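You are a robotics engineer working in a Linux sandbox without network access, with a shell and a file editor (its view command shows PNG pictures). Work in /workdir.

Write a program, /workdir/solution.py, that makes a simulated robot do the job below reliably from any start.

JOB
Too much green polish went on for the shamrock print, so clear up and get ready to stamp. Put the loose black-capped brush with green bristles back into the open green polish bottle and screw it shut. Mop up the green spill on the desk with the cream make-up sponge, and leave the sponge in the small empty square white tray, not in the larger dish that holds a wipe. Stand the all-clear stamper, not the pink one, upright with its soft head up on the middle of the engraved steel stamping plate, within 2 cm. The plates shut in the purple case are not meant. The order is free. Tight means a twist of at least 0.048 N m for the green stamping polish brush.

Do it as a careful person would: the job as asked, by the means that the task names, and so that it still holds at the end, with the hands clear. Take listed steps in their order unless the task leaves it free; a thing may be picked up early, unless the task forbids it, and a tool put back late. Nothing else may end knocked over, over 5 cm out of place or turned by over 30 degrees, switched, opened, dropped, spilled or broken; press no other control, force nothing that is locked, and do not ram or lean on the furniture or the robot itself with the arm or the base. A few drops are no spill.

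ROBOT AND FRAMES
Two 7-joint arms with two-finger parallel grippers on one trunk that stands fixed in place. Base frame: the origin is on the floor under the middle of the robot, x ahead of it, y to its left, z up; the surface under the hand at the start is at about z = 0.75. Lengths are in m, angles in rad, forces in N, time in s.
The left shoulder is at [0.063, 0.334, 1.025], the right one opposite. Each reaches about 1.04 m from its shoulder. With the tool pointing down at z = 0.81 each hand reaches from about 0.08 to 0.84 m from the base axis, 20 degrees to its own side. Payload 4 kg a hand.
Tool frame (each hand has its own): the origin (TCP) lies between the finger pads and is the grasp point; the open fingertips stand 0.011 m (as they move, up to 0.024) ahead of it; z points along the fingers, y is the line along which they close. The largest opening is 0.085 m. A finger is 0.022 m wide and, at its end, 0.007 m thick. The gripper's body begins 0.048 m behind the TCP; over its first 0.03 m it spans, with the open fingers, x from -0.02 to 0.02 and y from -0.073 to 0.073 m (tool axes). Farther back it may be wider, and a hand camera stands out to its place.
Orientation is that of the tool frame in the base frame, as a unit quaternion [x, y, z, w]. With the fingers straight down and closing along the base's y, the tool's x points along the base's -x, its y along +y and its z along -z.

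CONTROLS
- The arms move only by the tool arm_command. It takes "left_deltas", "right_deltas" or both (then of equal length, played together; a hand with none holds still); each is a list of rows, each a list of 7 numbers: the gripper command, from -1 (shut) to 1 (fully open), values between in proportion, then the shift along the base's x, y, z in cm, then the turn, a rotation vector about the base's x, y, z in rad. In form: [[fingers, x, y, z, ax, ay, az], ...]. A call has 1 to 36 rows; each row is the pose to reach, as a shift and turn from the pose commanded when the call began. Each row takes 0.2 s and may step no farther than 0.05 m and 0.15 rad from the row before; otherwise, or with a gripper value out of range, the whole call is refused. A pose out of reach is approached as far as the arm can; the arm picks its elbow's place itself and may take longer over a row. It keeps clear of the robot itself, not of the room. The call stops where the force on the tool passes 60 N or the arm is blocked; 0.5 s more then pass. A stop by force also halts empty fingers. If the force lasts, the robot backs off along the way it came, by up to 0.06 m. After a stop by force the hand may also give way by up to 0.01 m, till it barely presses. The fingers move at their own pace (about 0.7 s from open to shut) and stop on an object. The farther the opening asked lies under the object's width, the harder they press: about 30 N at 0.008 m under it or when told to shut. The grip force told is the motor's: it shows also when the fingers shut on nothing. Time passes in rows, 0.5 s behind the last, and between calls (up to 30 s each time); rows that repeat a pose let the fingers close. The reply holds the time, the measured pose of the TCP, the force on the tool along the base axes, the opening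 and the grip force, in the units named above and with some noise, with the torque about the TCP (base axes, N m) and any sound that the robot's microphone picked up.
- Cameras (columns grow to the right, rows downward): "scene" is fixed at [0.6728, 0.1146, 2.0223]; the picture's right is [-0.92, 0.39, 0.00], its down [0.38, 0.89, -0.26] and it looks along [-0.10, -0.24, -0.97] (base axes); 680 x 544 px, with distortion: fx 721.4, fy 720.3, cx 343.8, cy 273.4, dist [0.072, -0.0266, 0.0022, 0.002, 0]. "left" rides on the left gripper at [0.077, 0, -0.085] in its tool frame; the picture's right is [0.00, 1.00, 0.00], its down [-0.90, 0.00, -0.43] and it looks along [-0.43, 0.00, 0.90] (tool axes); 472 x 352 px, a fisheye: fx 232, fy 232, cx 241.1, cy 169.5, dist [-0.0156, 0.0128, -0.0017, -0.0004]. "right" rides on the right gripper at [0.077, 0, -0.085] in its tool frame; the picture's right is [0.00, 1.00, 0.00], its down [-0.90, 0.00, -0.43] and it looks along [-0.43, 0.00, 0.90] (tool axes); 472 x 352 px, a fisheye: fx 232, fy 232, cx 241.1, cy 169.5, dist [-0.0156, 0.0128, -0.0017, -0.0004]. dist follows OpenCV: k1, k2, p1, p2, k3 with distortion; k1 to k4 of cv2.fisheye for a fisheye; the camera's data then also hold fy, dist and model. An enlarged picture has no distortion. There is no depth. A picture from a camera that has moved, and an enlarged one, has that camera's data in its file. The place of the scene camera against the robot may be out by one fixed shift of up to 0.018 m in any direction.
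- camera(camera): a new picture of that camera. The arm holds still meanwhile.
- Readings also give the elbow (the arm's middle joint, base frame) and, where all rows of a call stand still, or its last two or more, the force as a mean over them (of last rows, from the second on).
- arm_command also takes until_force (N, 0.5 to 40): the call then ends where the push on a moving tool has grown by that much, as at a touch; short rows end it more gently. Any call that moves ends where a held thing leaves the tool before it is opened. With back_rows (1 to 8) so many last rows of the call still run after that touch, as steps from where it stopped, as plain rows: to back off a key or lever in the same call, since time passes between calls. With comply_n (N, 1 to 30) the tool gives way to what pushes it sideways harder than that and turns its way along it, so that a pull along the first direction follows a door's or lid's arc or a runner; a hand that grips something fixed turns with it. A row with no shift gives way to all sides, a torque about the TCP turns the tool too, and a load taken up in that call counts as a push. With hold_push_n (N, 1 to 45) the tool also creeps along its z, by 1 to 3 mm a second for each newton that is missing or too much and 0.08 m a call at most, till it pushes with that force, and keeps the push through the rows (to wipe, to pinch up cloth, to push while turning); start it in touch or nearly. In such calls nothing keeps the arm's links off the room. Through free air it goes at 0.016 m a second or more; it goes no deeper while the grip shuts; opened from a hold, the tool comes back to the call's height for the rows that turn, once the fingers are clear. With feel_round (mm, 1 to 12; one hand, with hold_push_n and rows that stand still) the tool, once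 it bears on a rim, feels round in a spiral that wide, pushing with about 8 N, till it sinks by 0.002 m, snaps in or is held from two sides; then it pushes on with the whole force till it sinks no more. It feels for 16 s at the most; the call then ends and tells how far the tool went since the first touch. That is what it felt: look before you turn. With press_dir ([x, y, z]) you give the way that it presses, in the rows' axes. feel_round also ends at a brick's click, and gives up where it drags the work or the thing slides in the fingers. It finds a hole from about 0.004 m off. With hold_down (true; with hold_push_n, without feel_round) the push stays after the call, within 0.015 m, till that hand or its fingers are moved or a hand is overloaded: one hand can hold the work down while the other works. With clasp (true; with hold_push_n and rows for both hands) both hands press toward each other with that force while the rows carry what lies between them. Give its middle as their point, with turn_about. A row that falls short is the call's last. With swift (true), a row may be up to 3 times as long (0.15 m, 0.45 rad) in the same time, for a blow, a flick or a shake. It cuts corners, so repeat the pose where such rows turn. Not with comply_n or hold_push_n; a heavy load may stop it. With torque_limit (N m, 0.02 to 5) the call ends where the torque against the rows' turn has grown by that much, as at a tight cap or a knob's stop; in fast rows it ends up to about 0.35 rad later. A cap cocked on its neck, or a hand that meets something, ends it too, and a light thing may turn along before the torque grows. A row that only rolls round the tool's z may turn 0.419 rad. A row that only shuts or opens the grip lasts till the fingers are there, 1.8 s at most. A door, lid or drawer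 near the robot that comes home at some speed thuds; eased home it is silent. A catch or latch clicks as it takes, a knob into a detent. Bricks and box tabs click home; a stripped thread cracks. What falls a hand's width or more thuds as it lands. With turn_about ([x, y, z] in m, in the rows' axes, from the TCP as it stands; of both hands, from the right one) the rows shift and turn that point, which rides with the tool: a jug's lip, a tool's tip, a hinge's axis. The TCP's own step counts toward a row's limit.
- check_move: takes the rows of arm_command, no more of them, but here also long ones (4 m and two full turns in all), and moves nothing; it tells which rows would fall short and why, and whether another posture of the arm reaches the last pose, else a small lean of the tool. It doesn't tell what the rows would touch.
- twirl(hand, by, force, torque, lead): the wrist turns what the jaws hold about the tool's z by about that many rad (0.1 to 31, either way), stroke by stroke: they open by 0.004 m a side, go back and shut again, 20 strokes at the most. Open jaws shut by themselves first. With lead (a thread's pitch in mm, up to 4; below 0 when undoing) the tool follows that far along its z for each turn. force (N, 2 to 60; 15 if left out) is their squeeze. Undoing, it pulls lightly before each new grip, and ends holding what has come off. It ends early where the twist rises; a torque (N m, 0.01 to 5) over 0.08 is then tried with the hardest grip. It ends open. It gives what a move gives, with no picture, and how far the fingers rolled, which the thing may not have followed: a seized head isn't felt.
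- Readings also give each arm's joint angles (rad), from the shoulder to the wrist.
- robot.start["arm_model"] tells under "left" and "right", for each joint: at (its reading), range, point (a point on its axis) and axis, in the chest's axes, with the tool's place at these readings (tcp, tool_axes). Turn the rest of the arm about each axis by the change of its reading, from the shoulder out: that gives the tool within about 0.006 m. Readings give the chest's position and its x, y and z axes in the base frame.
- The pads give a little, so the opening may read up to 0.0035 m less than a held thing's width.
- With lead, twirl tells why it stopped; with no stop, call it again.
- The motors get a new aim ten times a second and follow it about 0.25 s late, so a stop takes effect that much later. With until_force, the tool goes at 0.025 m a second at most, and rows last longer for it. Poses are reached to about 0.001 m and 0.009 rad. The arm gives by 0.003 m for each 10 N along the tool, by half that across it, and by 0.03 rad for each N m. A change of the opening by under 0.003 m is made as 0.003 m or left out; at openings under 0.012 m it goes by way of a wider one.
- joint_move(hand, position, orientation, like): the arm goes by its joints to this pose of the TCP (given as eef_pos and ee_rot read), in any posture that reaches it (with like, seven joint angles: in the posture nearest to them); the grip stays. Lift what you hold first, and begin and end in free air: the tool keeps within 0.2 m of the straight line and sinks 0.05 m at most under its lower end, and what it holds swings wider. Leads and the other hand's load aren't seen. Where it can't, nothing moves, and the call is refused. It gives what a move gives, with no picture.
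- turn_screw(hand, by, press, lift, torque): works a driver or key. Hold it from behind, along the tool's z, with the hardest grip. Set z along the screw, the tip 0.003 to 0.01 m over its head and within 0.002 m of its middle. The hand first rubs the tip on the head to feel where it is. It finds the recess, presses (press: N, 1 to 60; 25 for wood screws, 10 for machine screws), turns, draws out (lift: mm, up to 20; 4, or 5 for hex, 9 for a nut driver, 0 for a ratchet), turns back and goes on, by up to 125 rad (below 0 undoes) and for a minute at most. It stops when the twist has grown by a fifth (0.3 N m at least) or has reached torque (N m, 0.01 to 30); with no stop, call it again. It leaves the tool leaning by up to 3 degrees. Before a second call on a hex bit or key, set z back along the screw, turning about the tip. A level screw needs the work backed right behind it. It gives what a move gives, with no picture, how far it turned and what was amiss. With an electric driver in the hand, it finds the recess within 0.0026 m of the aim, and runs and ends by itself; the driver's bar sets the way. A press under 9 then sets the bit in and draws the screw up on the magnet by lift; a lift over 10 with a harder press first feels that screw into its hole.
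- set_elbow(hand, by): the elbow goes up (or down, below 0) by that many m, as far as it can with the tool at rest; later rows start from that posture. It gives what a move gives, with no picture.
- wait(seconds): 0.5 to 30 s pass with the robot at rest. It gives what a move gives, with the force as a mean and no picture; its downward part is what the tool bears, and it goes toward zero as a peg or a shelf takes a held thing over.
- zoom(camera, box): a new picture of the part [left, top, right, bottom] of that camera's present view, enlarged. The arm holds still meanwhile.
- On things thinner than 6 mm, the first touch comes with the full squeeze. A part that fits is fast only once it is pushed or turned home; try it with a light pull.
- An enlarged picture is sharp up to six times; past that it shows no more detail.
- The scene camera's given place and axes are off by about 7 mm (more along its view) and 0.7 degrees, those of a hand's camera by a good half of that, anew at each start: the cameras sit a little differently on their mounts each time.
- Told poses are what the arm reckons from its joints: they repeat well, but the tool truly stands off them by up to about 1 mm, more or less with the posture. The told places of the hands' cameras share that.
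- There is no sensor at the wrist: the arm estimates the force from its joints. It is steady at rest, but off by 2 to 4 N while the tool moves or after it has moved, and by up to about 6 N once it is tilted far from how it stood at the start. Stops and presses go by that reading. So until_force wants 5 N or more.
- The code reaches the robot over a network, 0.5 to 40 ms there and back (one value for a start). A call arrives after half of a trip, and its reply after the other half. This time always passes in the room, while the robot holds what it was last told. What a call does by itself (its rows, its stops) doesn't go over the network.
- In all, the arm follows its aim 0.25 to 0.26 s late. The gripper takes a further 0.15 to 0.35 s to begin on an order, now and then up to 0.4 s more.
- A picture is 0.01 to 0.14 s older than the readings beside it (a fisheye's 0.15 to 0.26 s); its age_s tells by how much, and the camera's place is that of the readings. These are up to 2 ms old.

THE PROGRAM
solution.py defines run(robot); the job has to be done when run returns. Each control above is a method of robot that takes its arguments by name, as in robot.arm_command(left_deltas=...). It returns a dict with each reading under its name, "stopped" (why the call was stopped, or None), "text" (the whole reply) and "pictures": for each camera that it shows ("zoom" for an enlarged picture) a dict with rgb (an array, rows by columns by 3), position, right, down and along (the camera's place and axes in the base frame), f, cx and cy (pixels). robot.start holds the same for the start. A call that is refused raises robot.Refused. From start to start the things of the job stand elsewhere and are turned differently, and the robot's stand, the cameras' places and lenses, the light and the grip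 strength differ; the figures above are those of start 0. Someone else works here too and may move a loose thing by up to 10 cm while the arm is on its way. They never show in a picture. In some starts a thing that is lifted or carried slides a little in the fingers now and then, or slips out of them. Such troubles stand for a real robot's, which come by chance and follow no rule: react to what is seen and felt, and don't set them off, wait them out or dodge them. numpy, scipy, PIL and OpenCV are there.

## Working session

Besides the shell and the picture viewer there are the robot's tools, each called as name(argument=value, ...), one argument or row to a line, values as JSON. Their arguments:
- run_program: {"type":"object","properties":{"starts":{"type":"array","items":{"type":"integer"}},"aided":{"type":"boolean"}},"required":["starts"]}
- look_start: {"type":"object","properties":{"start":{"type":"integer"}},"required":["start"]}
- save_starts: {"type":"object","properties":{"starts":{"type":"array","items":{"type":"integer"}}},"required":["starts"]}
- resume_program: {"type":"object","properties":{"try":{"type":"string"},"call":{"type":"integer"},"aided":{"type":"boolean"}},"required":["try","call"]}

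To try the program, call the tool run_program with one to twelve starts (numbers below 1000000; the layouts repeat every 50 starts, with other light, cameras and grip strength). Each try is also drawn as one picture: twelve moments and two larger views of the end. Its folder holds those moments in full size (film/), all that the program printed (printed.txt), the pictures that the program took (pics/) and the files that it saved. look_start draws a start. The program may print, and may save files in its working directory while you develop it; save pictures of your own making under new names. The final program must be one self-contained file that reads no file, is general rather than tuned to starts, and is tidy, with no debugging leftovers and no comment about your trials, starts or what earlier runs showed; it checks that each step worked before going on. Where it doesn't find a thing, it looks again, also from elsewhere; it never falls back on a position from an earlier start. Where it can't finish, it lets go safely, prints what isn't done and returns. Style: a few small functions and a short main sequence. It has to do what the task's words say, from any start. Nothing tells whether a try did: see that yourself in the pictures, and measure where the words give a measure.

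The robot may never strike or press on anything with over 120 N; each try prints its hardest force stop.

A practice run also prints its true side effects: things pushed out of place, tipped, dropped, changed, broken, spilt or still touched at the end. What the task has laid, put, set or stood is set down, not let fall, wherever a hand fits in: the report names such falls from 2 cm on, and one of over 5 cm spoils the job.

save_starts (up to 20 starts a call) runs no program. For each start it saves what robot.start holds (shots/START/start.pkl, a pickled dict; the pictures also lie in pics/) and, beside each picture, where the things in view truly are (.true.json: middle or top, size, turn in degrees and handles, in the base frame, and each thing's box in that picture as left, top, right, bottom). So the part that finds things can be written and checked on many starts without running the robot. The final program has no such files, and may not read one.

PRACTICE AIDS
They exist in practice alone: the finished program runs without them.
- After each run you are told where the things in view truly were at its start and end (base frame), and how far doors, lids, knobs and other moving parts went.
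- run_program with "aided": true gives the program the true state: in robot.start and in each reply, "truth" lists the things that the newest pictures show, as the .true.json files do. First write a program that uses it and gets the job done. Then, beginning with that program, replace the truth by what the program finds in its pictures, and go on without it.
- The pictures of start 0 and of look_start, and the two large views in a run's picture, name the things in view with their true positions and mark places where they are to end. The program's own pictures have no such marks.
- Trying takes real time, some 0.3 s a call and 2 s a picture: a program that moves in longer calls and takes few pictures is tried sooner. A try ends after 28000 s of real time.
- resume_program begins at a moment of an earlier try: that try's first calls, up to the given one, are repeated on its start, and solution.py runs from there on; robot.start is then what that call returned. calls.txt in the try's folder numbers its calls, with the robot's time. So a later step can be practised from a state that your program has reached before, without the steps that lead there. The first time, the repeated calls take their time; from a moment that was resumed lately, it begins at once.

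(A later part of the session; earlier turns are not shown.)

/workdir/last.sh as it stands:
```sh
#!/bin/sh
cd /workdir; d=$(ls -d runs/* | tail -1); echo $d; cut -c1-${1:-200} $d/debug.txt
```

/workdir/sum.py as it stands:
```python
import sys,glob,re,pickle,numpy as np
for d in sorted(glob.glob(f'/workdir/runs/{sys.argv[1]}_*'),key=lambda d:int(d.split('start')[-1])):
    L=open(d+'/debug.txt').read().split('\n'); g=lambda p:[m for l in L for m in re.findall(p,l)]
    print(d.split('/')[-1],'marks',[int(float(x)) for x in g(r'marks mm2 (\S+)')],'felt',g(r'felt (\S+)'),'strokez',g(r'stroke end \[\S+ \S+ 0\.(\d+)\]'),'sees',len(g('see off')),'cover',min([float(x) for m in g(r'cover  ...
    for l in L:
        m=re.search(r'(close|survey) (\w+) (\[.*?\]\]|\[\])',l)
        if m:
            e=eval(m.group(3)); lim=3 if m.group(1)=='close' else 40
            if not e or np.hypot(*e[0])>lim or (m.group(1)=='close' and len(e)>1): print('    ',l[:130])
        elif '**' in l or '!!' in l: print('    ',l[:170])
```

```bash
cd /workdir && python sum.py 038 | cut -c1-260; ./last.sh 190 | grep -v "close " | head -70
```

```text
038_start66 marks [1720, 413, 13, 0, 0] felt ['55.6', '54.0', '52.0', '51.8'] strokez ['8109', '8092', '8105'] sees 2 cover 0.77 takes sp0 br0 br55 bo0 bo0 bo0 st0 grip ['25.0']
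     [104] close sponge [[4.0, -1.5]]  0.7s
     [108] close sponge [[4.1, -0.7]]  0.6s
     [321] close sponge [[-1.1, -3.2]]  1.3s
runs/038_start66
[54] mounts [[-2.3, -2.3, -1.4, -10.6, 5.1, 6.8], [3.0, 0.8, 2.0, -9.7, 4.7, 0.6]] 18.1s
[54] survey plate [[-0.4, -1.0], [233.6, -57.4], [-125.2, 38.6]]  27.3s
[63] survey stamper [[0.6, -1.8], [199.8, 391.8]]  6.0s
[72] survey bottle [[0.0, -1.4], [-154.3, 55.9], [79.7, -76.1]] (770.0, [0.754, 0.769], 58.0) 4.7s
[81] survey brush [[-8.9, -10.9]]  5.2s
[90] survey tray [[0.2, -1.6], [287.0, 130.4], [279.8, 239.6]]  15.9s
[99] survey sponge [[5.2, -5.4], [446.0, -7.1], [545.0, -24.1]]  6.3s
[113] take sponge [0.4641 0.1393 0.782 ] heading 112 lean 0 0.0204 3.0 [ 0.5  1.2 -0.9  1.1  0.8  1.2  0.6]
[116] marks mm2 1720.25
[130] marks mm2 413.25
[144] marks mm2 13.75
[150] marks mm2 0.0
[152] marks mm2 0.0
[181] take brush [ 0.7192 -0.12    0.7795] heading -135 lean 0 0.0151 25.0 [ 0.3  1.2 -0.2  0.7  0.2  1.3 -2.7]
[184] lower short by 1.0 [-0.5 -0.5] [0.5, -0.8, 1.2] [ 0.1  1.3 -0.4  0.5  0.4  1.4 -0.9]
[196] take brush [ 0.7344 -0.1762  0.7765] heading -30 lean 55 0.0157 25.4 [ 0.8  1.1  0.4  1.5  1.4  0.5 -2.4]
[203] see off [ 0.  -1.8 29.5] axis [-0.0152  0.0095 -0.9998] mouth [ 0.6222 -0.0607  0.786 ] cover [0.84, 0.79] [0.622, -0.06, 0.768] [0.622, -0.062, 0.839] 0
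[206] see off [0.2 0.2 9.8] axis [-0.0105 -0.0016 -0.9999] mouth [ 0.6218 -0.0615  0.786 ] cover [0.85, 0.77] [0.622, -0.06, 0.768] [0.622, -0.06, 0.818] 0
[207] lower short by 3.0 [0.7 0.7] [0.2, 2.2, 5.2] [ 0.1  0.8 -0.3  1.9 -0.  -0.1 -2.7]
[226] felt 55.6
[231] take bottle [ 0.6235 -0.0612  0.813 ] heading 156 lean 0 0.0165 25.2 [ 0.   1.2 -1.1  1.1  1.1  1.4  1.7]
[232] stroke end [0.627, -0.0583, 0.8109] [-1.3, 1.4, 22.0] 24.9
[245] felt 54.0
[250] take bottle [ 0.6267 -0.0605  0.813 ] heading 156 lean 0 0.0165 24.7 [ 0.1  1.2 -1.   1.   0.9  1.3  1.8]
[251] stroke end [0.6283, -0.0584, 0.8092] [-0.7, 1.1, 21.4] 24.4
[265] felt 52.0
[270] take bottle [ 0.6292 -0.06    0.813 ] heading 156 lean 0 0.0165 24.7 [ 0.1  1.1 -0.9  1.   0.8  1.3  1.8]
[271] stroke end [0.6301, -0.0594, 0.8105] [0.8, -1.4, 22.5] 24.8
[285] felt 51.8
[299] take stamper [ 0.6691 -0.2843  0.784 ] heading 18 lean 0 0.0319 24.8 [-0.1  1.  -0.3  1.2  0.3  1.   0. ]
[302] lower short by 1.7 [ 1.3 -0.5] [0.2, 0.2, 4.5] [ 0.2  1.2 -0.3  0.6  0.3  1.3 -0.1]
```

View /workdir/runs/038_start66/film.png

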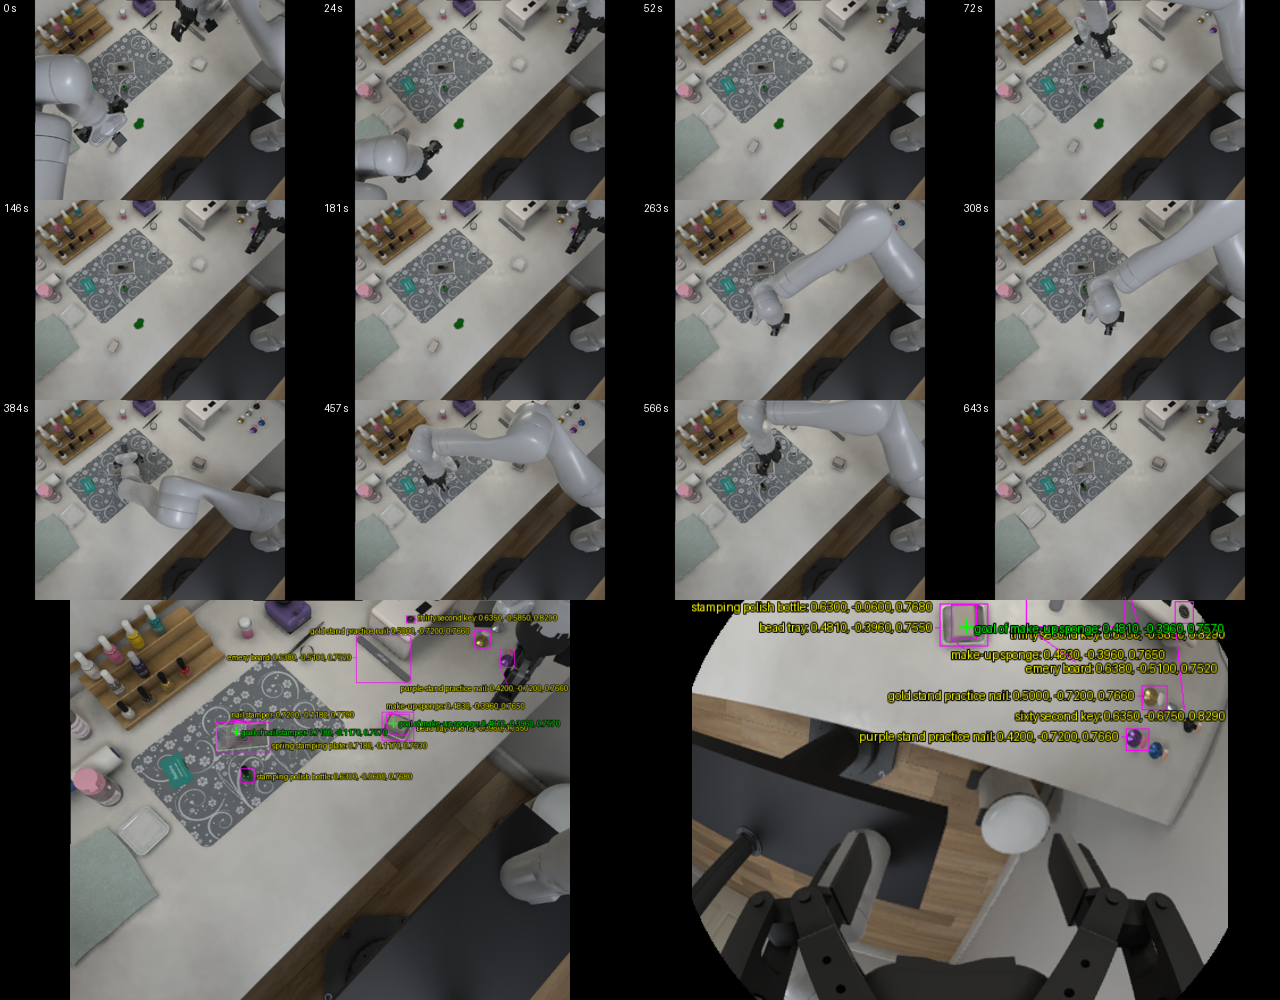

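run_program(
  starts=[117,168,219,270,321,372,424,475,526],
  aided=true,
)

```text
start 117: the program ran to its end; ended at 654 s after 337 calls; force stops 0; side effects: none; picture: runs/039_start117/film.png
truly, at the start (base frame, m): stamping polish bottle middle [0.658, -0.216, 0.768], turned 107.0 degrees; make-up sponge middle [0.51, 0.14, 0.761]; bead tray middle [0.485, -0.347, 0.755], turned 134.0 degrees; nail stamper middle [0.855, -0.164, 0.777], turned 137.0 degrees; spring stamping plate middle [0.768, -0.117, 0.753], turned -128.0 degrees; wipe dish middle [0.74, 0.185, 0.754], turned -86.0 degrees; lint-free wipe middle [0.745, 0.182, 0.755], its own corners [[0.709, 0.211, 0.755], [0.719, 0.152, 0.755], [0.78, 0.154, 0.755], [0.77, 0.213, 0.755]], 100% lying open; thirty second key middle [0.685, -0.585, 0.829], slid to -0.0 (shut 0.0, open 0.002); emery board middle [0.688, -0.51, 0.752], turned 0.0 degrees; small hand towel middle [0.713, 0.338, 0.753], its own corners [[0.613, 0.441, 0.753], [0.607, 0.244, 0.753], [0.806, 0.238, 0.753], [0.812, 0.435, 0.753]], 100% lying open; remover pump lid middle [0.857, 0.19, 0.849], turned to 0.1 degrees (shut 0.0, open 150.0); small glass cup middle [0.82, -0.375, 0.765], turned -90.0 degrees; scraper card middle [0.805, 0.048, 0.752], turned -12.0 degrees; nail curing lamp middle [0.71, -0.63, 0.789], turned -90.0 degrees; remover pump bottle middle [0.861, 0.19, 0.8], turned -90.0 degrees; sixty second key middle [0.685, -0.675, 0.829], slid to -0.0 (shut 0.0, open 0.002)
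truly, at the end (base frame, m): stamping polish bottle middle [0.664, -0.208, 0.768], turned -124.0 degrees; make-up sponge middle [0.482, -0.346, 0.765]; bead tray middle [0.485, -0.347, 0.755], turned 134.0 degrees; nail stamper middle [0.769, -0.116, 0.779], turned 137.0 degrees; spring stamping plate middle [0.768, -0.116, 0.753], turned -128.0 degrees; purple stand practice nail middle [0.47, -0.72, 0.766], turned -90.0 degrees; thirty second key middle [0.685, -0.585, 0.829], slid to -0.0 (shut 0.0, open 0.002)
truly, parts that move: thirty second key slides from 0 (shut) to 2 (open) mm: -0 at the start, -0 to -0 on the way, -0 at the end; remover pump lid turns from 0 (shut) to 150 (open) degrees: 0.1 at the start, 0.1 to 0.1 on the way, 0.1 at the end; sixty second key slides from 0 (shut) to 2 (open) mm: -0 at the start, -0 to -0 on the way, -0 at the end; polish mixer switch slides from 0 (shut) to 9 (open) mm: 0 at the start, 0 to 0 on the way, 0 at the end; polish mixer cup slides from 0 (shut) to 3 (open) mm: -0 at the start, -0 to -0 on the way, -0 at the end

start 168: the program ran to its end; ended at 652 s after 340 calls; force stops 0; side effects: none; picture: runs/039_start168/film.png
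truly, at the start (base frame, m): stamping polish bottle middle [0.664, -0.04, 0.768], turned -177.0 degrees; make-up sponge middle [0.51, 0.09, 0.761]; bead tray middle [0.445, -0.367, 0.755], turned 49.0 degrees; nail stamper middle [0.824, -0.347, 0.777], turned -54.0 degrees; spring stamping plate middle [0.768, -0.167, 0.753], turned -128.0 degrees; wipe dish middle [0.74, 0.135, 0.754], turned -86.0 degrees; lint-free wipe middle [0.745, 0.132, 0.755], its own corners [[0.709, 0.161, 0.755], [0.719, 0.102, 0.755], [0.78, 0.104, 0.755], [0.77, 0.163, 0.755]], 100% lying open; thirty second key middle [0.685, -0.635, 0.829], slid to -0.0 (shut 0.0, open 0.002); emery board middle [0.688, -0.56, 0.752], turned 0.0 degrees; small hand towel middle [0.713, 0.288, 0.753], its own corners [[0.613, 0.391, 0.753], [0.607, 0.194, 0.753], [0.806, 0.188, 0.753], [0.812, 0.385, 0.753]], 100% lying open; remover pump lid middle [0.857, 0.14, 0.849], turned to 0.1 degrees (shut 0.0, open 150.0); small glass cup middle [0.82, -0.425, 0.765], turned -90.0 degrees; nail curing lamp middle [0.71, -0.68, 0.789], turned -90.0 degrees; remover pump bottle middle [0.861, 0.14, 0.8], turned -90.0 degrees; sixty second key middle [0.685, -0.725, 0.829], slid to -0.0 (shut 0.0, open 0.002); scraper card middle [0.805, -0.002, 0.752], turned -12.0 degrees
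truly, at the end (base frame, m): stamping polish bottle middle [0.673, -0.038, 0.768], turned -46.0 degrees; make-up sponge middle [0.447, -0.366, 0.765]; bead tray middle [0.445, -0.367, 0.755], turned 49.0 degrees; nail stamper middle [0.768, -0.168, 0.779], turned -53.0 degrees; spring stamping plate middle [0.768, -0.166, 0.753], turned -128.0 degrees
truly, parts that move: thirty second key slides from 0 (shut) to 2 (open) mm: -0 at the start, -0 to -0 on the way, -0 at the end; remover pump lid turns from 0 (shut) to 150 (open) degrees: 0.1 at the start, 0.1 to 0.1 on the way, 0.1 at the end; sixty second key slides from 0 (shut) to 2 (open) mm: -0 at the start, -0 to -0 on the way, -0 at the end; polish mixer switch slides from 0 (shut) to 9 (open) mm: 0 at the start, 0 to 0 on the way, 0 at the end; polish mixer cup slides from 0 (shut) to 3 (open) mm: -0 at the start, -0 to -0 on the way, -0 at the end; plate case lid turns from 0 (shut) to 110 (open) degrees: -0 at the start, -0 to -0 on the way, -0 at the end

start 219: the program ran to its end; ended at 660 s after 352 calls; force stops 0; side effects: none; picture: runs/039_start219/film.png
truly, at the start (base frame, m): stamping polish bottle middle [0.606, -0.189, 0.768], turned 48.0 degrees; make-up sponge middle [0.41, 0.14, 0.761]; bead tray middle [0.336, -0.139, 0.755], turned 0.0 degrees; nail stamper middle [0.545, -0.131, 0.777], turned -94.0 degrees; spring stamping plate middle [0.668, -0.117, 0.753], turned -128.0 degrees; remover pump lid middle [0.757, 0.19, 0.849], turned to 0.1 degrees (shut 0.0, open 150.0); lint-free wipe middle [0.645, 0.182, 0.755], its own corners [[0.609, 0.211, 0.755], [0.619, 0.152, 0.755], [0.68, 0.154, 0.755], [0.67, 0.213, 0.755]], 100% lying open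; wipe dish middle [0.64, 0.185, 0.754], turned -86.0 degrees; remover pump bottle middle [0.761, 0.19, 0.8], turned -90.0 degrees; scraper card middle [0.705, 0.048, 0.752], turned -12.0 degrees; small hand towel middle [0.613, 0.338, 0.753], its own corners [[0.513, 0.441, 0.753], [0.507, 0.244, 0.753], [0.706, 0.238, 0.753], [0.712, 0.435, 0.753]], 100% lying open; green stamping polish brush middle [0.661, -0.125, 0.762], turned 116.0 degrees; emery board middle [0.588, -0.51, 0.752], turned 0.0 degrees; small glass cup middle [0.72, -0.375, 0.765], turned -90.0 degrees; flowered table mat middle [0.655, -0.1, 0.751], turned -90.0 degrees; thirty second key middle [0.585, -0.585, 0.829], slid to -0.0 (shut 0.0, open 0.002)
truly, at the end (base frame, m): stamping polish bottle middle [0.613, -0.188, 0.768], turned -173.0 degrees; make-up sponge middle [0.335, -0.139, 0.765]; bead tray middle [0.336, -0.139, 0.755], turned 0.0 degrees; nail stamper middle [0.668, -0.117, 0.779], turned -94.0 degrees; spring stamping plate middle [0.668, -0.117, 0.753], turned -128.0 degrees; thirty second key middle [0.585, -0.585, 0.829], slid to -0.0 (shut 0.0, open 0.002); emery board middle [0.588, -0.51, 0.752], turned 0.0 degrees; sixty second key middle [0.585, -0.675, 0.829], slid to -0.0 (shut 0.0, open 0.002); purple stand practice nail middle [0.37, -0.72, 0.766], turned -90.0 degrees; small hand towel middle [0.613, 0.338, 0.753], its own corners [[0.513, 0.441, 0.753], [0.507, 0.244, 0.753], [0.706, 0.238, 0.753], [0.712, 0.435, 0.753]], 100% lying open; plate case lid middle [0.65, 0.52, 0.782], turned to -0.0 degrees (shut 0.0, open 110.0); nail curing lamp middle [0.61, -0.63, 0.789], turned -90.0 degrees; gold stand practice nail middle [0.45, -0.72, 0.766], turned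 -90.0 degrees; love stamping plate middle [0.648, 0.518, 0.758], turned -89.0 degrees; plate case middle [0.648, 0.52, 0.765], turned -90.0 degrees; blue stand practice nail middle [0.37, -0.78, 0.766], turned -90.0 degrees
truly, parts that move: remover pump lid turns from 0 (shut) to 150 (open) degrees: 0.1 at the start, 0.1 to 0.1 on the way, 0.1 at the end; thirty second key slides from 0 (shut) to 2 (open) mm: -0 at the start, -0 to -0 on the way, -0 at the end; plate case lid turns from 0 (shut) to 110 (open) degrees: -0 at the start, -0 to -0 on the way, -0 at the end; sixty second key slides from 0 (shut) to 2 (open) mm: -0 at the start, -0 to -0 on the way, -0 at the end; polish mixer switch slides from 0 (shut) to 9 (open) mm: 0 at the start, 0 to 0 on the way, 0 at the end; polish mixer cup slides from 0 (shut) to 3 (open) mm: -0 at the start, -0 to -0 on the way, -0 at the end

start 270: the program ran to its end; ended at 654 s after 340 calls; force stops 0; side effects: none; picture: runs/039_start270/film.png
truly, at the start (base frame, m): stamping polish bottle middle [0.643, -0.145, 0.768], turned -43.0 degrees; make-up sponge middle [0.46, 0.19, 0.761]; bead tray middle [0.338, 0.021, 0.755], turned -45.0 degrees; nail stamper middle [0.673, -0.203, 0.777], turned -122.0 degrees; spring stamping plate middle [0.718, -0.067, 0.753], turned -128.0 degrees; wipe dish middle [0.69, 0.235, 0.754], turned -86.0 degrees; lint-free wipe middle [0.695, 0.232, 0.755], its own corners [[0.659, 0.261, 0.755], [0.669, 0.202, 0.755], [0.73, 0.204, 0.755], [0.72, 0.263, 0.755]], 100% lying open; thirty second key middle [0.635, -0.535, 0.829], slid to -0.0 (shut 0.0, open 0.002); emery board middle [0.638, -0.46, 0.752], turned 0.0 degrees; green stamping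 polish brush middle [0.711, -0.075, 0.762], turned 116.0 degrees; small glass cup middle [0.77, -0.325, 0.765], turned -90.0 degrees; flowered table mat middle [0.705, -0.05, 0.751], turned -90.0 degrees; scraper card middle [0.755, 0.098, 0.752], turned -12.0 degrees; remover pump lid middle [0.807, 0.24, 0.849], turned to 0.1 degrees (shut 0.0, open 150.0); small hand towel middle [0.663, 0.388, 0.753], its own corners [[0.563, 0.491, 0.753], [0.557, 0.294, 0.753], [0.756, 0.288, 0.753], [0.762, 0.485, 0.753]], 100% lying open
truly, at the end (base frame, m): stamping polish bottle middle [0.65, -0.146, 0.768], turned 87.0 degrees; make-up sponge middle [0.339, 0.021, 0.765]; bead tray middle [0.338, 0.021, 0.755], turned -45.0 degrees; nail stamper middle [0.72, -0.066, 0.779], turned -122.0 degrees; spring stamping plate middle [0.718, -0.066, 0.753], turned -128.0 degrees; purple stand practice nail middle [0.42, -0.67, 0.766], turned -90.0 degrees; thirty second key middle [0.635, -0.535, 0.829], slid to -0.0 (shut 0.0, open 0.002); gold stand practice nail middle [0.5, -0.67, 0.766], turned -90.0 degrees; sixty second key middle [0.635, -0.625, 0.829], slid to -0.0 (shut 0.0, open 0.002); blue stand practice nail middle [0.42, -0.73, 0.766], turned -90.0 degrees; emery board middle [0.638, -0.46, 0.752], turned 0.0 degrees; nail curing lamp middle [0.66, -0.58, 0.789], turned -90.0 degrees; small hand towel middle [0.663, 0.388, 0.753], its own corners [[0.563, 0.491, 0.753], [0.557, 0.294, 0.753], [0.756, 0.288, 0.753], [0.762, 0.485, 0.753]], 100% lying open; silver stand practice nail middle [0.5, -0.73, 0.766], turned -90.0 degrees
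truly, parts that move: thirty second key slides from 0 (shut) to 2 (open) mm: -0 at the start, -0 to -0 on the way, -0 at the end; remover pump lid turns from 0 (shut) to 150 (open) degrees: 0.1 at the start, 0.1 to 0.1 on the way, 0.1 at the end; sixty second key slides from 0 (shut) to 2 (open) mm: -0 at the start, -0 to -0 on the way, -0 at the end; polish mixer switch slides from 0 (shut) to 9 (open) mm: 0 at the start, 0 to 0 on the way, 0 at the end; polish mixer cup slides from 0 (shut) to 3 (open) mm: -0 at the start, -0 to -0 on the way, -0 at the end

start 321: the program ran to its end; ended at 681 s after 344 calls; force stops 0; side effects: none; picture: runs/039_start321/film.png
truly, at the start (base frame, m): stamping polish bottle middle [0.723, -0.157, 0.768], turned 133.0 degrees; make-up sponge middle [0.46, 0.19, 0.761]; bead tray middle [0.507, -0.341, 0.755], turned 76.0 degrees; nail stamper middle [0.807, -0.17, 0.777], turned 140.0 degrees; spring stamping plate middle [0.718, -0.067, 0.753], turned -128.0 degrees; thirty second key middle [0.635, -0.535, 0.829], slid to -0.0 (shut 0.0, open 0.002); wipe dish middle [0.69, 0.235, 0.754], turned -86.0 degrees; lint-free wipe middle [0.695, 0.232, 0.755], its own corners [[0.659, 0.261, 0.755], [0.669, 0.202, 0.755], [0.73, 0.204, 0.755], [0.72, 0.263, 0.755]], 100% lying open; emery board middle [0.638, -0.46, 0.752], turned 0.0 degrees; flowered table mat middle [0.705, -0.05, 0.751], turned -90.0 degrees; green stamping polish brush middle [0.711, -0.075, 0.762], turned 115.0 degrees; scraper card middle [0.755, 0.098, 0.752], turned -12.0 degrees; small glass cup middle [0.77, -0.325, 0.765], turned -90.0 degrees; remover pump lid middle [0.807, 0.24, 0.849], turned to 0.1 degrees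 (shut 0.0, open 150.0)
truly, at the end (base frame, m): stamping polish bottle middle [0.736, -0.156, 0.768], turned -96.0 degrees; make-up sponge middle [0.507, -0.34, 0.765]; bead tray middle [0.507, -0.341, 0.755], turned 76.0 degrees; nail stamper middle [0.717, -0.066, 0.779], turned 140.0 degrees; spring stamping plate middle [0.718, -0.067, 0.753], turned -128.0 degrees; purple stand practice nail middle [0.42, -0.67, 0.766], turned -90.0 degrees; thirty second key middle [0.635, -0.535, 0.829], slid to -0.0 (shut 0.0, open 0.002); gold stand practice nail middle [0.5, -0.67, 0.766], turned -90.0 degrees; sixty second key middle [0.635, -0.625, 0.829], slid to -0.0 (shut 0.0, open 0.002); blue stand practice nail middle [0.42, -0.73, 0.766], turned -90.0 degrees; emery board middle [0.638, -0.46, 0.752], turned 0.0 degrees; nail curing lamp middle [0.66, -0.58, 0.789], turned -90.0 degrees; silver stand practice nail middle [0.5, -0.73, 0.766], turned -90.0 degrees; small hand towel middle [0.663, 0.388, 0.753], its own corners [[0.563, 0.491, 0.753], [0.557, 0.294, 0.753], [0.756, 0.288, 0.753], [0.762, 0.485, 0.753]], 100% lying open
truly, parts that move: thirty second key slides from 0 (shut) to 2 (open) mm: -0 at the start, -0 to -0 on the way, -0 at the end; remover pump lid turns from 0 (shut) to 150 (open) degrees: 0.1 at the start, 0.1 to 0.1 on the way, 0.1 at the end; sixty second key slides from 0 (shut) to 2 (open) mm: -0 at the start, -0 to -0 on the way, -0 at the end; polish mixer switch slides from 0 (shut) to 9 (open) mm: 0 at the start, 0 to 0 on the way, 0 at the end; polish mixer cup slides from 0 (shut) to 3 (open) mm: -0 at the start, -0 to -0 on the way, -0 at the end; plate case lid turns from 0 (shut) to 110 (open) degrees: -0 at the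 start, -0 to -0 on the way, -0 at the end

start 372: the program ran to its end; ended at 741 s after 383 calls; force stops 0; side effects: none; picture: runs/039_start372/film.png
truly, at the start (base frame, m): stamping polish bottle middle [0.788, -0.199, 0.768], turned -24.0 degrees; make-up sponge middle [0.51, 0.14, 0.761]; bead tray middle [0.5, -0.267, 0.755], turned 18.0 degrees; nail stamper middle [0.645, -0.173, 0.777], turned -110.0 degrees; spring stamping plate middle [0.768, -0.117, 0.753], turned -128.0 degrees; wipe dish middle [0.74, 0.185, 0.754], turned -86.0 degrees; lint-free wipe middle [0.745, 0.182, 0.755], its own corners [[0.709, 0.211, 0.755], [0.719, 0.152, 0.755], [0.78, 0.154, 0.755], [0.77, 0.213, 0.755]], 100% lying open; small hand towel middle [0.713, 0.338, 0.753], its own corners [[0.613, 0.441, 0.753], [0.607, 0.244, 0.753], [0.806, 0.238, 0.753], [0.812, 0.435, 0.753]], 100% lying open; thirty second key middle [0.685, -0.585, 0.829], slid to -0.0 (shut 0.0, open 0.002); remover pump lid middle [0.857, 0.19, 0.849], turned to 0.1 degrees (shut 0.0, open 150.0); emery board middle [0.688, -0.51, 0.752], turned 0.0 degrees; scraper card middle [0.805, 0.048, 0.752], turned -12.0 degrees; remover pump bottle middle [0.861, 0.19, 0.8], turned -90.0 degrees; sixty second key middle [0.685, -0.675, 0.829], slid to -0.0 (shut 0.0, open 0.002); nail curing lamp middle [0.71, -0.63, 0.789], turned -90.0 degrees; small glass cup middle [0.82, -0.375, 0.765], turned -90.0 degrees
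truly, at the end (base frame, m): stamping polish bottle middle [0.786, -0.202, 0.768], turned 105.0 degrees; make-up sponge middle [0.502, -0.267, 0.765]; bead tray middle [0.5, -0.267, 0.755], turned 18.0 degrees; nail stamper middle [0.767, -0.118, 0.779], turned -110.0 degrees; spring stamping plate middle [0.768, -0.117, 0.753], turned -128.0 degrees; purple stand practice nail middle [0.47, -0.72, 0.766], turned -90.0 degrees; thirty second key middle [0.685, -0.585, 0.829], slid to -0.0 (shut 0.0, open 0.002)
truly, parts that move: thirty second key slides from 0 (shut) to 2 (open) mm: -0 at the start, -0 to -0 on the way, -0 at the end; remover pump lid turns from 0 (shut) to 150 (open) degrees: 0.1 at the start, 0.1 to 0.1 on the way, 0.1 at the end; sixty second key slides from 0 (shut) to 2 (open) mm: -0 at the start, -0 to -0 on the way, -0 at the end; polish mixer switch slides from 0 (shut) to 9 (open) mm: 0 at the start, 0 to 0 on the way, 0 at the end; polish mixer cup slides from 0 (shut) to 3 (open) mm: -0 at the start, -0 to -0 on the way, -0 at the end; plate case lid turns from 0 (shut) to 110 (open) degrees: -0 at the start, -0 to -0 on the way, -0 at the end
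[113] mop_spill: the held thing slipped out of the fingers

start 424: the program ran to its end; ended at 778 s after 409 calls; force stops 0; side effects: none; picture: runs/039_start424/film.png
truly, at the start (base frame, m): stamping polish bottle middle [0.775, -0.153, 0.768], turned -127.0 degrees; make-up sponge middle [0.46, 0.14, 0.761]; bead tray middle [0.47, -0.407, 0.755], turned -56.0 degrees; nail stamper middle [0.602, -0.096, 0.777], turned 114.0 degrees; spring stamping plate middle [0.718, -0.117, 0.753], turned -128.0 degrees; wipe dish middle [0.69, 0.185, 0.754], turned -86.0 degrees; lint-free wipe middle [0.695, 0.182, 0.755], its own corners [[0.659, 0.211, 0.755], [0.669, 0.152, 0.755], [0.73, 0.154, 0.755], [0.72, 0.213, 0.755]], 100% lying open; remover pump lid middle [0.807, 0.19, 0.849], turned to 0.1 degrees (shut 0.0, open 150.0); thirty second key middle [0.635, -0.585, 0.829], slid to -0.0 (shut 0.0, open 0.002); scraper card middle [0.755, 0.048, 0.752], turned -12.0 degrees; emery board middle [0.638, -0.51, 0.752], turned 0.0 degrees; small hand towel middle [0.662, 0.338, 0.753], its own corners [[0.563, 0.442, 0.753], [0.557, 0.244, 0.753], [0.756, 0.238, 0.753], [0.762, 0.435, 0.753]], 100% lying open; remover pump bottle middle [0.811, 0.19, 0.8], turned -90.0 degrees; small glass cup middle [0.77, -0.375, 0.765], turned -90.0 degrees; flowered table mat middle [0.705, -0.1, 0.751], turned -90.0 degrees; green stamping polish brush middle [0.711, -0.125, 0.762], turned 116.0 degrees
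truly, at the end (base frame, m): stamping polish bottle middle [0.772, -0.156, 0.768], turned 15.0 degrees; make-up sponge middle [0.471, -0.405, 0.765]; bead tray middle [0.47, -0.407, 0.755], turned -56.0 degrees; nail stamper middle [0.717, -0.116, 0.779], turned 114.0 degrees; spring stamping plate middle [0.718, -0.117, 0.753], turned -128.0 degrees; thirty second key middle [0.635, -0.585, 0.829], slid to -0.0 (shut 0.0, open 0.002); purple stand practice nail middle [0.42, -0.72, 0.766], turned -90.0 degrees; emery board middle [0.638, -0.51, 0.752], turned 0.0 degrees; gold stand practice nail middle [0.5, -0.72, 0.766], turned -90.0 degrees; sixty second key middle [0.635, -0.675, 0.829], slid to -0.0 (shut 0.0, open 0.002)
truly, parts that move: remover pump lid turns from 0 (shut) to 150 (open) degrees: 0.1 at the start, 0.1 to 0.1 on the way, 0.1 at the end; thirty second key slides from 0 (shut) to 2 (open) mm: -0 at the start, -0 to -0 on the way, -0 at the end; sixty second key slides from 0 (shut) to 2 (open) mm: -0 at the start, -0 to -0 on the way, -0 at the end; polish mixer switch slides from 0 (shut) to 9 (open) mm: 0 at the start, 0 to 0 on the way, 0 at the end; polish mixer cup slides from 0 (shut) to 3 (open) mm: -0 at the start, -0 to -0 on the way, -0 at the end
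[208] close_bottle: the held thing slipped out of the fingers

start 475: the program ran to its end; ended at 634 s after 335 calls; force stops 0; side effects: none; picture: runs/039_start475/film.png
truly, at the start (base frame, m): stamping polish bottle middle [0.749, -0.298, 0.768], turned -41.0 degrees; make-up sponge middle [0.46, 0.09, 0.761]; bead tray middle [0.323, -0.431, 0.755], turned -163.0 degrees; nail stamper middle [0.706, -0.057, 0.777], turned 165.0 degrees; spring stamping plate middle [0.718, -0.167, 0.753], turned -128.0 degrees; wipe dish middle [0.69, 0.135, 0.754], turned -86.0 degrees; lint-free wipe middle [0.695, 0.132, 0.755], its own corners [[0.659, 0.161, 0.755], [0.669, 0.102, 0.755], [0.73, 0.104, 0.755], [0.72, 0.163, 0.755]], 100% lying open; remover pump lid middle [0.807, 0.14, 0.849], turned to 0.1 degrees (shut 0.0, open 150.0); small hand towel middle [0.663, 0.288, 0.753], its own corners [[0.563, 0.391, 0.753], [0.557, 0.194, 0.753], [0.756, 0.188, 0.753], [0.762, 0.385, 0.753]], 100% lying open; remover pump bottle middle [0.811, 0.14, 0.8], turned -90.0 degrees; scraper card middle [0.755, -0.002, 0.752], turned -12.0 degrees; green stamping polish brush middle [0.711, -0.175, 0.762], turned 115.0 degrees; flowered table mat middle [0.705, -0.15, 0.751], turned -90.0 degrees; lint roller middle [0.872, 0.18, 0.776], turned -90.0 degrees; emery board middle [0.638, -0.56, 0.752], turned 0.0 degrees; small glass cup middle [0.77, -0.425, 0.765], turned -90.0 degrees
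truly, at the end (base frame, m): stamping polish bottle middle [0.755, -0.299, 0.768], turned 93.0 degrees; make-up sponge middle [0.324, -0.432, 0.765]; bead tray middle [0.323, -0.431, 0.755], turned -163.0 degrees; nail stamper middle [0.718, -0.168, 0.779], turned 165.0 degrees; spring stamping plate middle [0.718, -0.167, 0.753], turned -128.0 degrees; thirty second key middle [0.635, -0.635, 0.829], slid to -0.0 (shut 0.0, open 0.002); emery board middle [0.638, -0.56, 0.752], turned 0.0 degrees; purple stand practice nail middle [0.42, -0.77, 0.766], turned -90.0 degrees
truly, parts that move: remover pump lid turns from 0 (shut) to 150 (open) degrees: 0.1 at the start, 0.1 to 0.1 on the way, 0.1 at the end; plate case lid turns from 0 (shut) to 110 (open) degrees: -0 at the start, -0 to -0 on the way, -0 at the end; thirty second key slides from 0 (shut) to 2 (open) mm: -0 at the start, -0 to -0 on the way, -0 at the end; sixty second key slides from 0 (shut) to 2 (open) mm: -0 at the start, -0 to -0 on the way, -0 at the end; polish mixer switch slides from 0 (shut) to 9 (open) mm: 0 at the start, 0 to 0 on the way, 0 at the end; polish mixer cup slides from 0 (shut) to 3 (open) mm: -0 at the start, -0 to -0 on the way, -0 at the end

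start 526: the program ran to its end; ended at 659 s after 332 calls; force stops 0; side effects: none; picture: runs/039_start526/film.png
truly, at the start (base frame, m): stamping polish bottle middle [0.62, -0.116, 0.768], turned 17.0 degrees; make-up sponge middle [0.46, 0.14, 0.761]; bead tray middle [0.377, -0.111, 0.755], turned 68.0 degrees; nail stamper middle [0.779, -0.213, 0.777], turned -32.0 degrees; spring stamping plate middle [0.718, -0.117, 0.753], turned -128.0 degrees; green stamping polish brush middle [0.711, -0.125, 0.762], turned 116.0 degrees; flowered table mat middle [0.705, -0.1, 0.751], turned -90.0 degrees; emery board middle [0.638, -0.51, 0.752], turned 0.0 degrees; thirty second key middle [0.635, -0.585, 0.829], slid to -0.0 (shut 0.0, open 0.002); wipe dish middle [0.69, 0.185, 0.754], turned -86.0 degrees; lint-free wipe middle [0.695, 0.182, 0.755], its own corners [[0.659, 0.211, 0.755], [0.669, 0.152, 0.755], [0.73, 0.154, 0.755], [0.72, 0.213, 0.755]], 100% lying open; small glass cup middle [0.77, -0.375, 0.765], turned -90.0 degrees; remover pump lid middle [0.807, 0.19, 0.849], turned to 0.1 degrees (shut 0.0, open 150.0); scraper card middle [0.755, 0.048, 0.752], turned -12.0 degrees
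truly, at the end (base frame, m): stamping polish bottle middle [0.621, -0.118, 0.768], turned 143.0 degrees; make-up sponge middle [0.376, -0.112, 0.765]; bead tray middle [0.377, -0.111, 0.755], turned 68.0 degrees; nail stamper middle [0.718, -0.115, 0.779], turned -34.0 degrees; spring stamping plate middle [0.718, -0.117, 0.753], turned -128.0 degrees; thirty second key middle [0.635, -0.585, 0.829], slid to -0.0 (shut 0.0, open 0.002); purple stand practice nail middle [0.42, -0.72, 0.766], turned -90.0 degrees; emery board middle [0.638, -0.51, 0.752], turned 0.0 degrees; gold stand practice nail middle [0.5, -0.72, 0.766], turned -90.0 degrees; sixty second key middle [0.635, -0.675, 0.829], slid to -0.0 (shut 0.0, open 0.002)
truly, parts that move: thirty second key slides from 0 (shut) to 2 (open) mm: -0 at the start, -0 to -0 on the way, -0 at the end; remover pump lid turns from 0 (shut) to 150 (open) degrees: 0.1 at the start, 0.1 to 0.1 on the way, 0.1 at the end; plate case lid turns from 0 (shut) to 110 (open) degrees: -0 at the start, -0 to -0 on the way, -0 at the end; sixty second key slides from 0 (shut) to 2 (open) mm: -0 at the start, -0 to -0 on the way, -0 at the end; polish mixer switch slides from 0 (shut) to 9 (open) mm: 0 at the start, 0 to 0 on the way, 0 at the end; polish mixer cup slides from 0 (shut) to 3 (open) mm: -0 at the start, -0 to -0 on the way, -0 at the end
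```

```bash
cd /workdir; python sum.py 039 | cut -c1-220 | awk '/^0/{n=0} n++<10'
```

```text
039_start117 marks [1698, 194, 10, 0, 0] felt ['55.5', '53.8', '52.0', '51.6'] strokez ['8104', '8107', '8103', '8125'] sees 2 cover 0.75 takes sp0 br5 br55 bo0 bo0 bo0 st20 grip ['43.6']
039_start168 marks [1678, 250, 20, 0, 0] felt ['55.7', '53.7', '51.9', '51.6'] strokez ['811', '8108', '812'] sees 2 cover 0.76 takes sp0 br5 br55 bo0 bo0 bo0 st10 grip ['40.4']
     [63] survey stamper [[-4.4, -68.6], [0.4, -0.2]]  4.6s
     [68] close stamper []  0.2s
     [109] close sponge [[4.5, -1.0]]  0.5s
     [113] close sponge [[3.9, -0.3]]  0.7s
039_start219 marks [1720, 235, 40, 14, 12, 0, 0] felt ['56.2', '54.3', '52.8', '52.2'] strokez ['8103', '8106', '8095'] sees 2 cover 0.73 takes sp0 br0 br55 bo0 bo0 bo0 st0 grip ['24.7']
039_start270 marks [1702, 398, 39, 0, 0] felt ['55.3', '54.0', '51.9', '51.7'] strokez ['811', '8101', '8115'] sees 2 cover 0.74 takes sp0 br0 br55 bo0 bo0 bo0 st0 grip ['36.3']
039_start321 marks [1701, 235, 26, 0, 0] felt ['55.4', '53.8', '51.8', '51.7'] strokez ['8084', '8108', '8101', '8121'] sees 2 cover 0.72 takes sp0 br0 br55 bo0 bo0 bo0 st10 grip ['40.9']
039_start372 marks [1648, 95, 27, 0, 0] felt ['56.0', '54.6', '52.7', '52.7'] strokez ['8083', '8115', '8109', '8121'] sees 2 cover 0.74 takes sp0 sp0 br5 br55 bo5 bo0 bo0 bo0 bo5 st5 grip ['31.5']
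     [72] close stamper [[4.1, -1.2]]  0.2s
     [90] close brush [[3.3, -1.0]]  3.3s
     [99] close tray [[2.6, -1.5]]  3.4s
     [113] ** arm_command stopped in row 2 (right hand): the held thing left the tool; the commanded pose is now the measured one [] [0.5118, 0.1402, 0.7824]
     [113] !! mop_spill: the held thing slipped out of the fingers
     [122] close tray [[3.1, -1.5]]  3.6s
     [185] close tray [[3.1, -1.5]]  3.6s
     [193] close bottle [[4.2, -1.5]]  6.1s
     [197] close brush [[3.6, -0.6]]  2.3s
039_start424 marks [1687, 412, 36, 0, 0] felt ['55.5', '53.9', '51.8', '51.5'] strokez ['809', '8105', '8094', '8087'] sees 2 cover 0.79 takes sp0 br5 br55 br0 br55 bo5 bo0 bo0 bo0 bo5 st0 grip ['29.0']
     [208] ** arm_command stopped in row 6 (right hand): the held thing left the tool; the commanded pose is now the measured one ['heard: thud'] [0.6462, -0.1912, 0.8647]
     [208] !! close_bottle: the held thing slipped out of the fingers
039_start475 marks [1648, 343, 7, 0, 0] felt ['55.6', '53.8', '51.9', '51.7'] strokez ['8107', '8092', '8089'] sees 2 cover 0.73 takes sp0 br0 br55 bo0 bo0 bo0 st0 grip ['34.3']
039_start526 marks [1631, 103, 0, 0] felt ['55.9', '54.1', '52.1', '51.8'] strokez ['8104', '811', '809', '8092'] sees 2 cover 0.72 takes sp0 br0 br55 bo0 bo0 bo0 st5 grip ['28.3']
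     [202] ** TRUTH bottle moved [0.622, -0.115, 0.768] -> [0.617, -0.122, 0.768] tilt 0
```

```bash
cd /workdir && awk -F'[][]' '$2>=180 && $2<=232' runs/039_start526/debug.txt | cut -c1-220; echo; grep mounts runs/039*/debug.txt | cut -c1-140; echo; awk -F'[][]' '$2>=196 && $2<=300' runs/039_start372/debug.txt | cut -c1-200; ls runs/039_start526; sed -n 195,204p runs/039_start526/calls.txt | cut -c1-200
```

```text
[184] close brush [[-1.0, 1.0]]  3.0s
[189] take brush [ 0.6595 -0.036   0.7765] heading -30 lean 55 0.0152 28.0 [ 0.8  1.1 -0.1  1.4  1.4  1.  -2.4]
[196] see off [ 0.2 -0.  28.1] axis [ 0.0067  0.0102 -0.9999] mouth [ 0.6198 -0.1136  0.786 ] cover [0.8, 0.73] [0.62, -0.116, 0.768] [0.62, -0.115, 0.837] 1
[199] see off [-1.   0.1  9.7] axis [ 0.0069  0.0029 -1.    ] mouth [ 0.6196 -0.1144  0.786 ] cover [0.8, 0.72] [0.62, -0.116, 0.768] [0.619, -0.115, 0.818] 1
[201] lower short by 7.2 [1.7 0.4] [-1.4, 0.3, 4.1] [-0.1  0.8 -0.4  2.   0.  -0.1 -2.6]
[202] ** TRUTH bottle moved [0.622, -0.115, 0.768] -> [0.617, -0.122, 0.768] tilt 0
[202] stroke end [0.6023, -0.1327, 0.8104] [0.0, -3.4, 8.3] 27.8
[213] close bottle [[-0.9, 0.9]] (54.8, [0.76, 0.808], 209.0) 1.1s
[217] close bottle [[-1.3, 1.4]] (54.7, [0.76, 0.808], 209.0) 2.1s
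[222] felt 55.9
[227] take bottle [ 0.6149 -0.1201  0.813 ] heading 151 lean 0 0.0168 27.7 [-0.1  1.2 -1.2  1.2  1.1  1.4  1.6]
[228] stroke end [0.6179, -0.12, 0.811] [-0.4, -5.0, 21.5] 27.8

runs/039_start117/debug.txt:[54] mounts [[1.6, 0.3, 0.5, -9.5, 4.5, -4.0], [2.9, 2.4, 4.5, 10.7, -1.0, 1.9]] 12.7s
runs/039_start168/debug.txt:[54] mounts [[4.1, -2.1, -2.6, -21.6, 2.2, 5.5], [-1.2, -0.0, 13.0, -5.5, 5.4, -6.5]] 11.6s
runs/039_start219/debug.txt:[54] mounts [[4.2, -3.8, -7.0, -13.5, 3.2, -5.6], [1.4, -3.3, -7.9, -11.4, 1.5, -0.6]] 13.7s
runs/039_start270/debug.txt:[54] mounts [[2.3, 1.5, 12.7, -12.3, -3.0, 2.9], [-1.9, -0.3, 8.0, 1.0, -0.8, -8.1]] 12.2s
runs/039_start321/debug.txt:[54] mounts [[2.4, -2.7, -6.4, -18.9, -2.1, 4.3], [0.3, -2.3, -7.5, -2.5, 6.4, -0.2]] 12.8s
runs/039_start372/debug.txt:[54] mounts [[-0.7, -4.6, -0.3, -8.9, 4.0, -3.3], [-5.3, -8.6, -2.9, -21.3, 2.9, -10.2]] 12.5s
runs/039_start424/debug.txt:[54] mounts [[2.9, -2.6, -1.5, -16.1, 8.8, -2.4], [-2.1, -0.1, 5.9, 1.0, -0.3, -0.2]] 12.0s
runs/039_start475/debug.txt:[54] mounts [[2.7, 0.7, -4.3, -6.2, 2.3, -6.3], [5.0, -1.4, -0.4, 0.2, -9.0, 4.0]] 13.1s
runs/039_start526/debug.txt:[54] mounts [[-3.7, -2.4, -7.7, -21.8, 7.3, 0.6], [-3.5, 0.6, 8.6, -0.7, -7.3, -3.8]] 12.0s

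[197] close brush [[3.6, -0.6]]  2.3s
[202] take brush [ 0.7706 -0.1198  0.7805] heading -136 lean 5 0.0151 31.5 [ 0.2  1.3 -0.4  0.4  0.4  1.4 -2.7]
[205] lower short by 0.0 [ 0.2 -0.1] [-1.3, -1.8, 0.0] [ 0.2  1.3 -0.7  0.5  0.6  1.4 -1. ]
[212] close brush [[2.7, -1.0]]  1.4s
[217] take brush [ 0.6862 -0.0691  0.7765] heading -30 lean 55 0.0151 31.5 [ 0.7  1.1 -0.1  1.4  1.4  1.  -2.4]
[224] see off [ 1.9 -2.1 28.6] axis [-0.0051 -0.0184 -0.9998] mouth [ 0.7897 -0.1994  0.786 ] cover [0.81, 0.74] [0.788, -0.199, 0.768] [0.79, -0.201, 0.839] 0
[227] see off [-0.8 -0.1 10. ] axis [-0.0056 -0.0155 -0.9999] mouth [ 0.7883 -0.201   0.786 ] cover [0.76, 0.74] [0.788, -0.199, 0.768] [0.788, -0.199, 0.82] 0
[229] lower short by 6.1 [1.2 0.4] [0.1, -1.5, -0.2] [-0.3  1.1 -0.7  1.3  0.4  0.4 -2.7]
[230] stroke end [0.7735, -0.2121, 0.8083] [1.9, -2.4, 4.4] 31.4
[241] close bottle [[2.9, -0.4]] (56.7, [0.76, 0.808], 241.0) 1.5s
[246] take bottle [ 0.7871 -0.2025  0.782 ] heading 10 lean 5 0.0275 32.0 [ 0.   1.4 -0.9  0.5  0.9  1.4 -0.2]
[249] lower short by 0.7 [0.  0.8] [-1.0, -1.3, 2.2] [-0.1  1.2 -0.9  0.9  0.9  1.2 -0.4]
[256] close bottle [[3.0, -1.1]] (55.5, [0.76, 0.808], 241.0) 1.5s
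[261] felt 56.0
[266] take bottle [ 0.7267 -0.2034  0.813 ] heading 141 lean 0 0.0165 32.1 [-0.1  1.3 -1.1  0.7  1.1  1.5  1.9]
[267] stroke end [0.7315, -0.2011, 0.8115] [-1.6, 0.5, 22.7] 31.7
[275] close bottle [[3.6, -1.7]] (56.5, [0.758, 0.806], 349.0) 1.2s
[280] felt 54.6
[285] take bottle [ 0.7348 -0.2028  0.813 ] heading 141 lean 0 0.0157 31.5 [-0.   1.3 -1.   0.7  0.9  1.5  2. ]
[286] stroke end [0.7343, -0.2008, 0.8109] [1.9, 0.3, 22.0] 31.3
[294] close bottle [[3.1, -0.3]] (54.1, [0.756, 0.804], 94.0) 1.9s
[300] felt 52.7
calls.txt
debug.txt
film
film.png
log.pkl
pics
printed.txt
solution.py
195 389.7 s zoom
196 389.8 s zoom
197 393.8 s arm_command
198 393.8 s zoom
199 393.9 s zoom
200 399.2 s arm_command
201 400.3 s arm_command
202 417.5 s arm_command
203 419.4 s arm_command
204 420.6 s arm_command
```

```bash
cd /workdir && ls runs | tr '\n' ' '; echo; grep -l -i -E "moment|torque|twist" runs/*/printed.txt | head -20; cat exp.sh; cat dev/resume.py; for d in runs/039*; do grep "close bottle" $d/debug.txt | tail -1 | cut -c1-100; done
```

```text
003_start0 004_start1 005_start1 006_start0 007_start0 008_start3 009_start3 010_start3 011_start3 012_start3 013_start3 014_start3 015_start3 016_start1 017_start1 018_start10 018_start11 018_start12 018_start13 018_start14 018_start15 018_start4 018_start5 018_start6 018_start7 018_start8 018_start9 019_start3 020_start3 021_start0 021_start1 021_start2 021_start5 022_start2 023_start2 024_start2 025_start2 026_start2 027_start2 028_start2 029_start0 029_start2 029_start23 029_start28 029_start37 029_start6 029_start8 030_start28 031_start28 032_start28 033_start15 033_start28 033_start37 033_start4 033_start6 033_start7 034_start28 035_start10 035_start11 035_start12 035_start13 035_start14 035_start28 035_start37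 035_start9 036_start9 037_start117 037_start168 037_start219 037_start270 037_start321 037_start372 037_start424 037_start475 037_start526 037_start66 038_start66 039_start117 039_start168 039_start219 039_start270 039_start321 039_start372 039_start424 039_start475 039_start526 
runs/003_start0/printed.txt
runs/005_start1/printed.txt
runs/009_start3/printed.txt
runs/011_start3/printed.txt
runs/013_start3/printed.txt
runs/015_start3/printed.txt
runs/023_start2/printed.txt
#!/bin/sh
cd /workdir; cat src/?_*.py dev/debug.py dev/resume.py - > solution.py; python -m py_compile solution.py


# ================= resume harness
def resumed(robot, run, upto, held=None, gap=0.085):
    """A Desk as it stood in an earlier try, from that try's log."""
    import glob
    old = [e for e in pickle.load(open(glob.glob(f'/workdir/runs/{run}/log.pkl')[0], 'rb')) if e[-1] <= upto]
    start = dict(robot.start); start['pictures'] = {s: robot.camera(camera=s)['pictures'][s] for s in ('left', 'right')}
    spy = Spy(robot); spy.start = start
    desk = Desk(spy); N[0] = upto + 2
    shots = [e for e in old if e[0] == 'survey'][-1][2]
    desk.mounts[0], desk.mounts[1] = shots[0][1], shots[-1][1]
    desk.views = [View(p, desk.mounts[int(i >= len(shots) / 2)]) for i, (p, m) in enumerate(shots)]
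    for e in old:
        if e[0] == 'find' and e[5]: desk.known[e[1]] = e[5][0].copy()
    TRUTH.update(old[-1][-2])
    desk.held, desk.right.gap = held, gap
    return desk
def run(robot):
    try: experiment(robot)
    except Exception: print(traceback.format_exc())
    finally:
        open('debug.txt', 'w').write('\n'.join(LINES) + '\n')
        pickle.dump(LOG, open('log.pkl', 'wb'))
def both(): return [(TRUTH[n]['centre'], TRUTH[n].get('tilt')) for n in ('bottle', 'brush')]
[327] close bottle [[-1.5, 0.3]] (53.4, [0.756, 0.804], 294.0) 2.3s
[330] close bottle [[1.1, -1.6]] (51.9, [0.756, 0.804], 218.0) 2.3s
[342] close bottle [[2.1, -0.6]] (54.3, [0.756, 0.804], 352.0) 1.8s
[330] close bottle [[-0.2, -2.0]] (52.2, [0.756, 0.804], 84.0) 2.4s
[334] close bottle [[1.2, 0.4]] (54.0, [0.756, 0.804], 266.0) 1.6s
[373] close bottle [[3.2, -1.3]] (54.5, [0.756, 0.804], 63.0) 1.5s
[399] close bottle [[2.0, -0.6]] (51.7, [0.756, 0.804], 209.0) 2.0s
[325] close bottle [[-0.8, -0.8]] (52.5, [0.756, 0.804], 81.0) 1.9s
[322] close bottle [[-0.7, 1.3]] (50.8, [0.756, 0.804], 30.0) 1.8s
```

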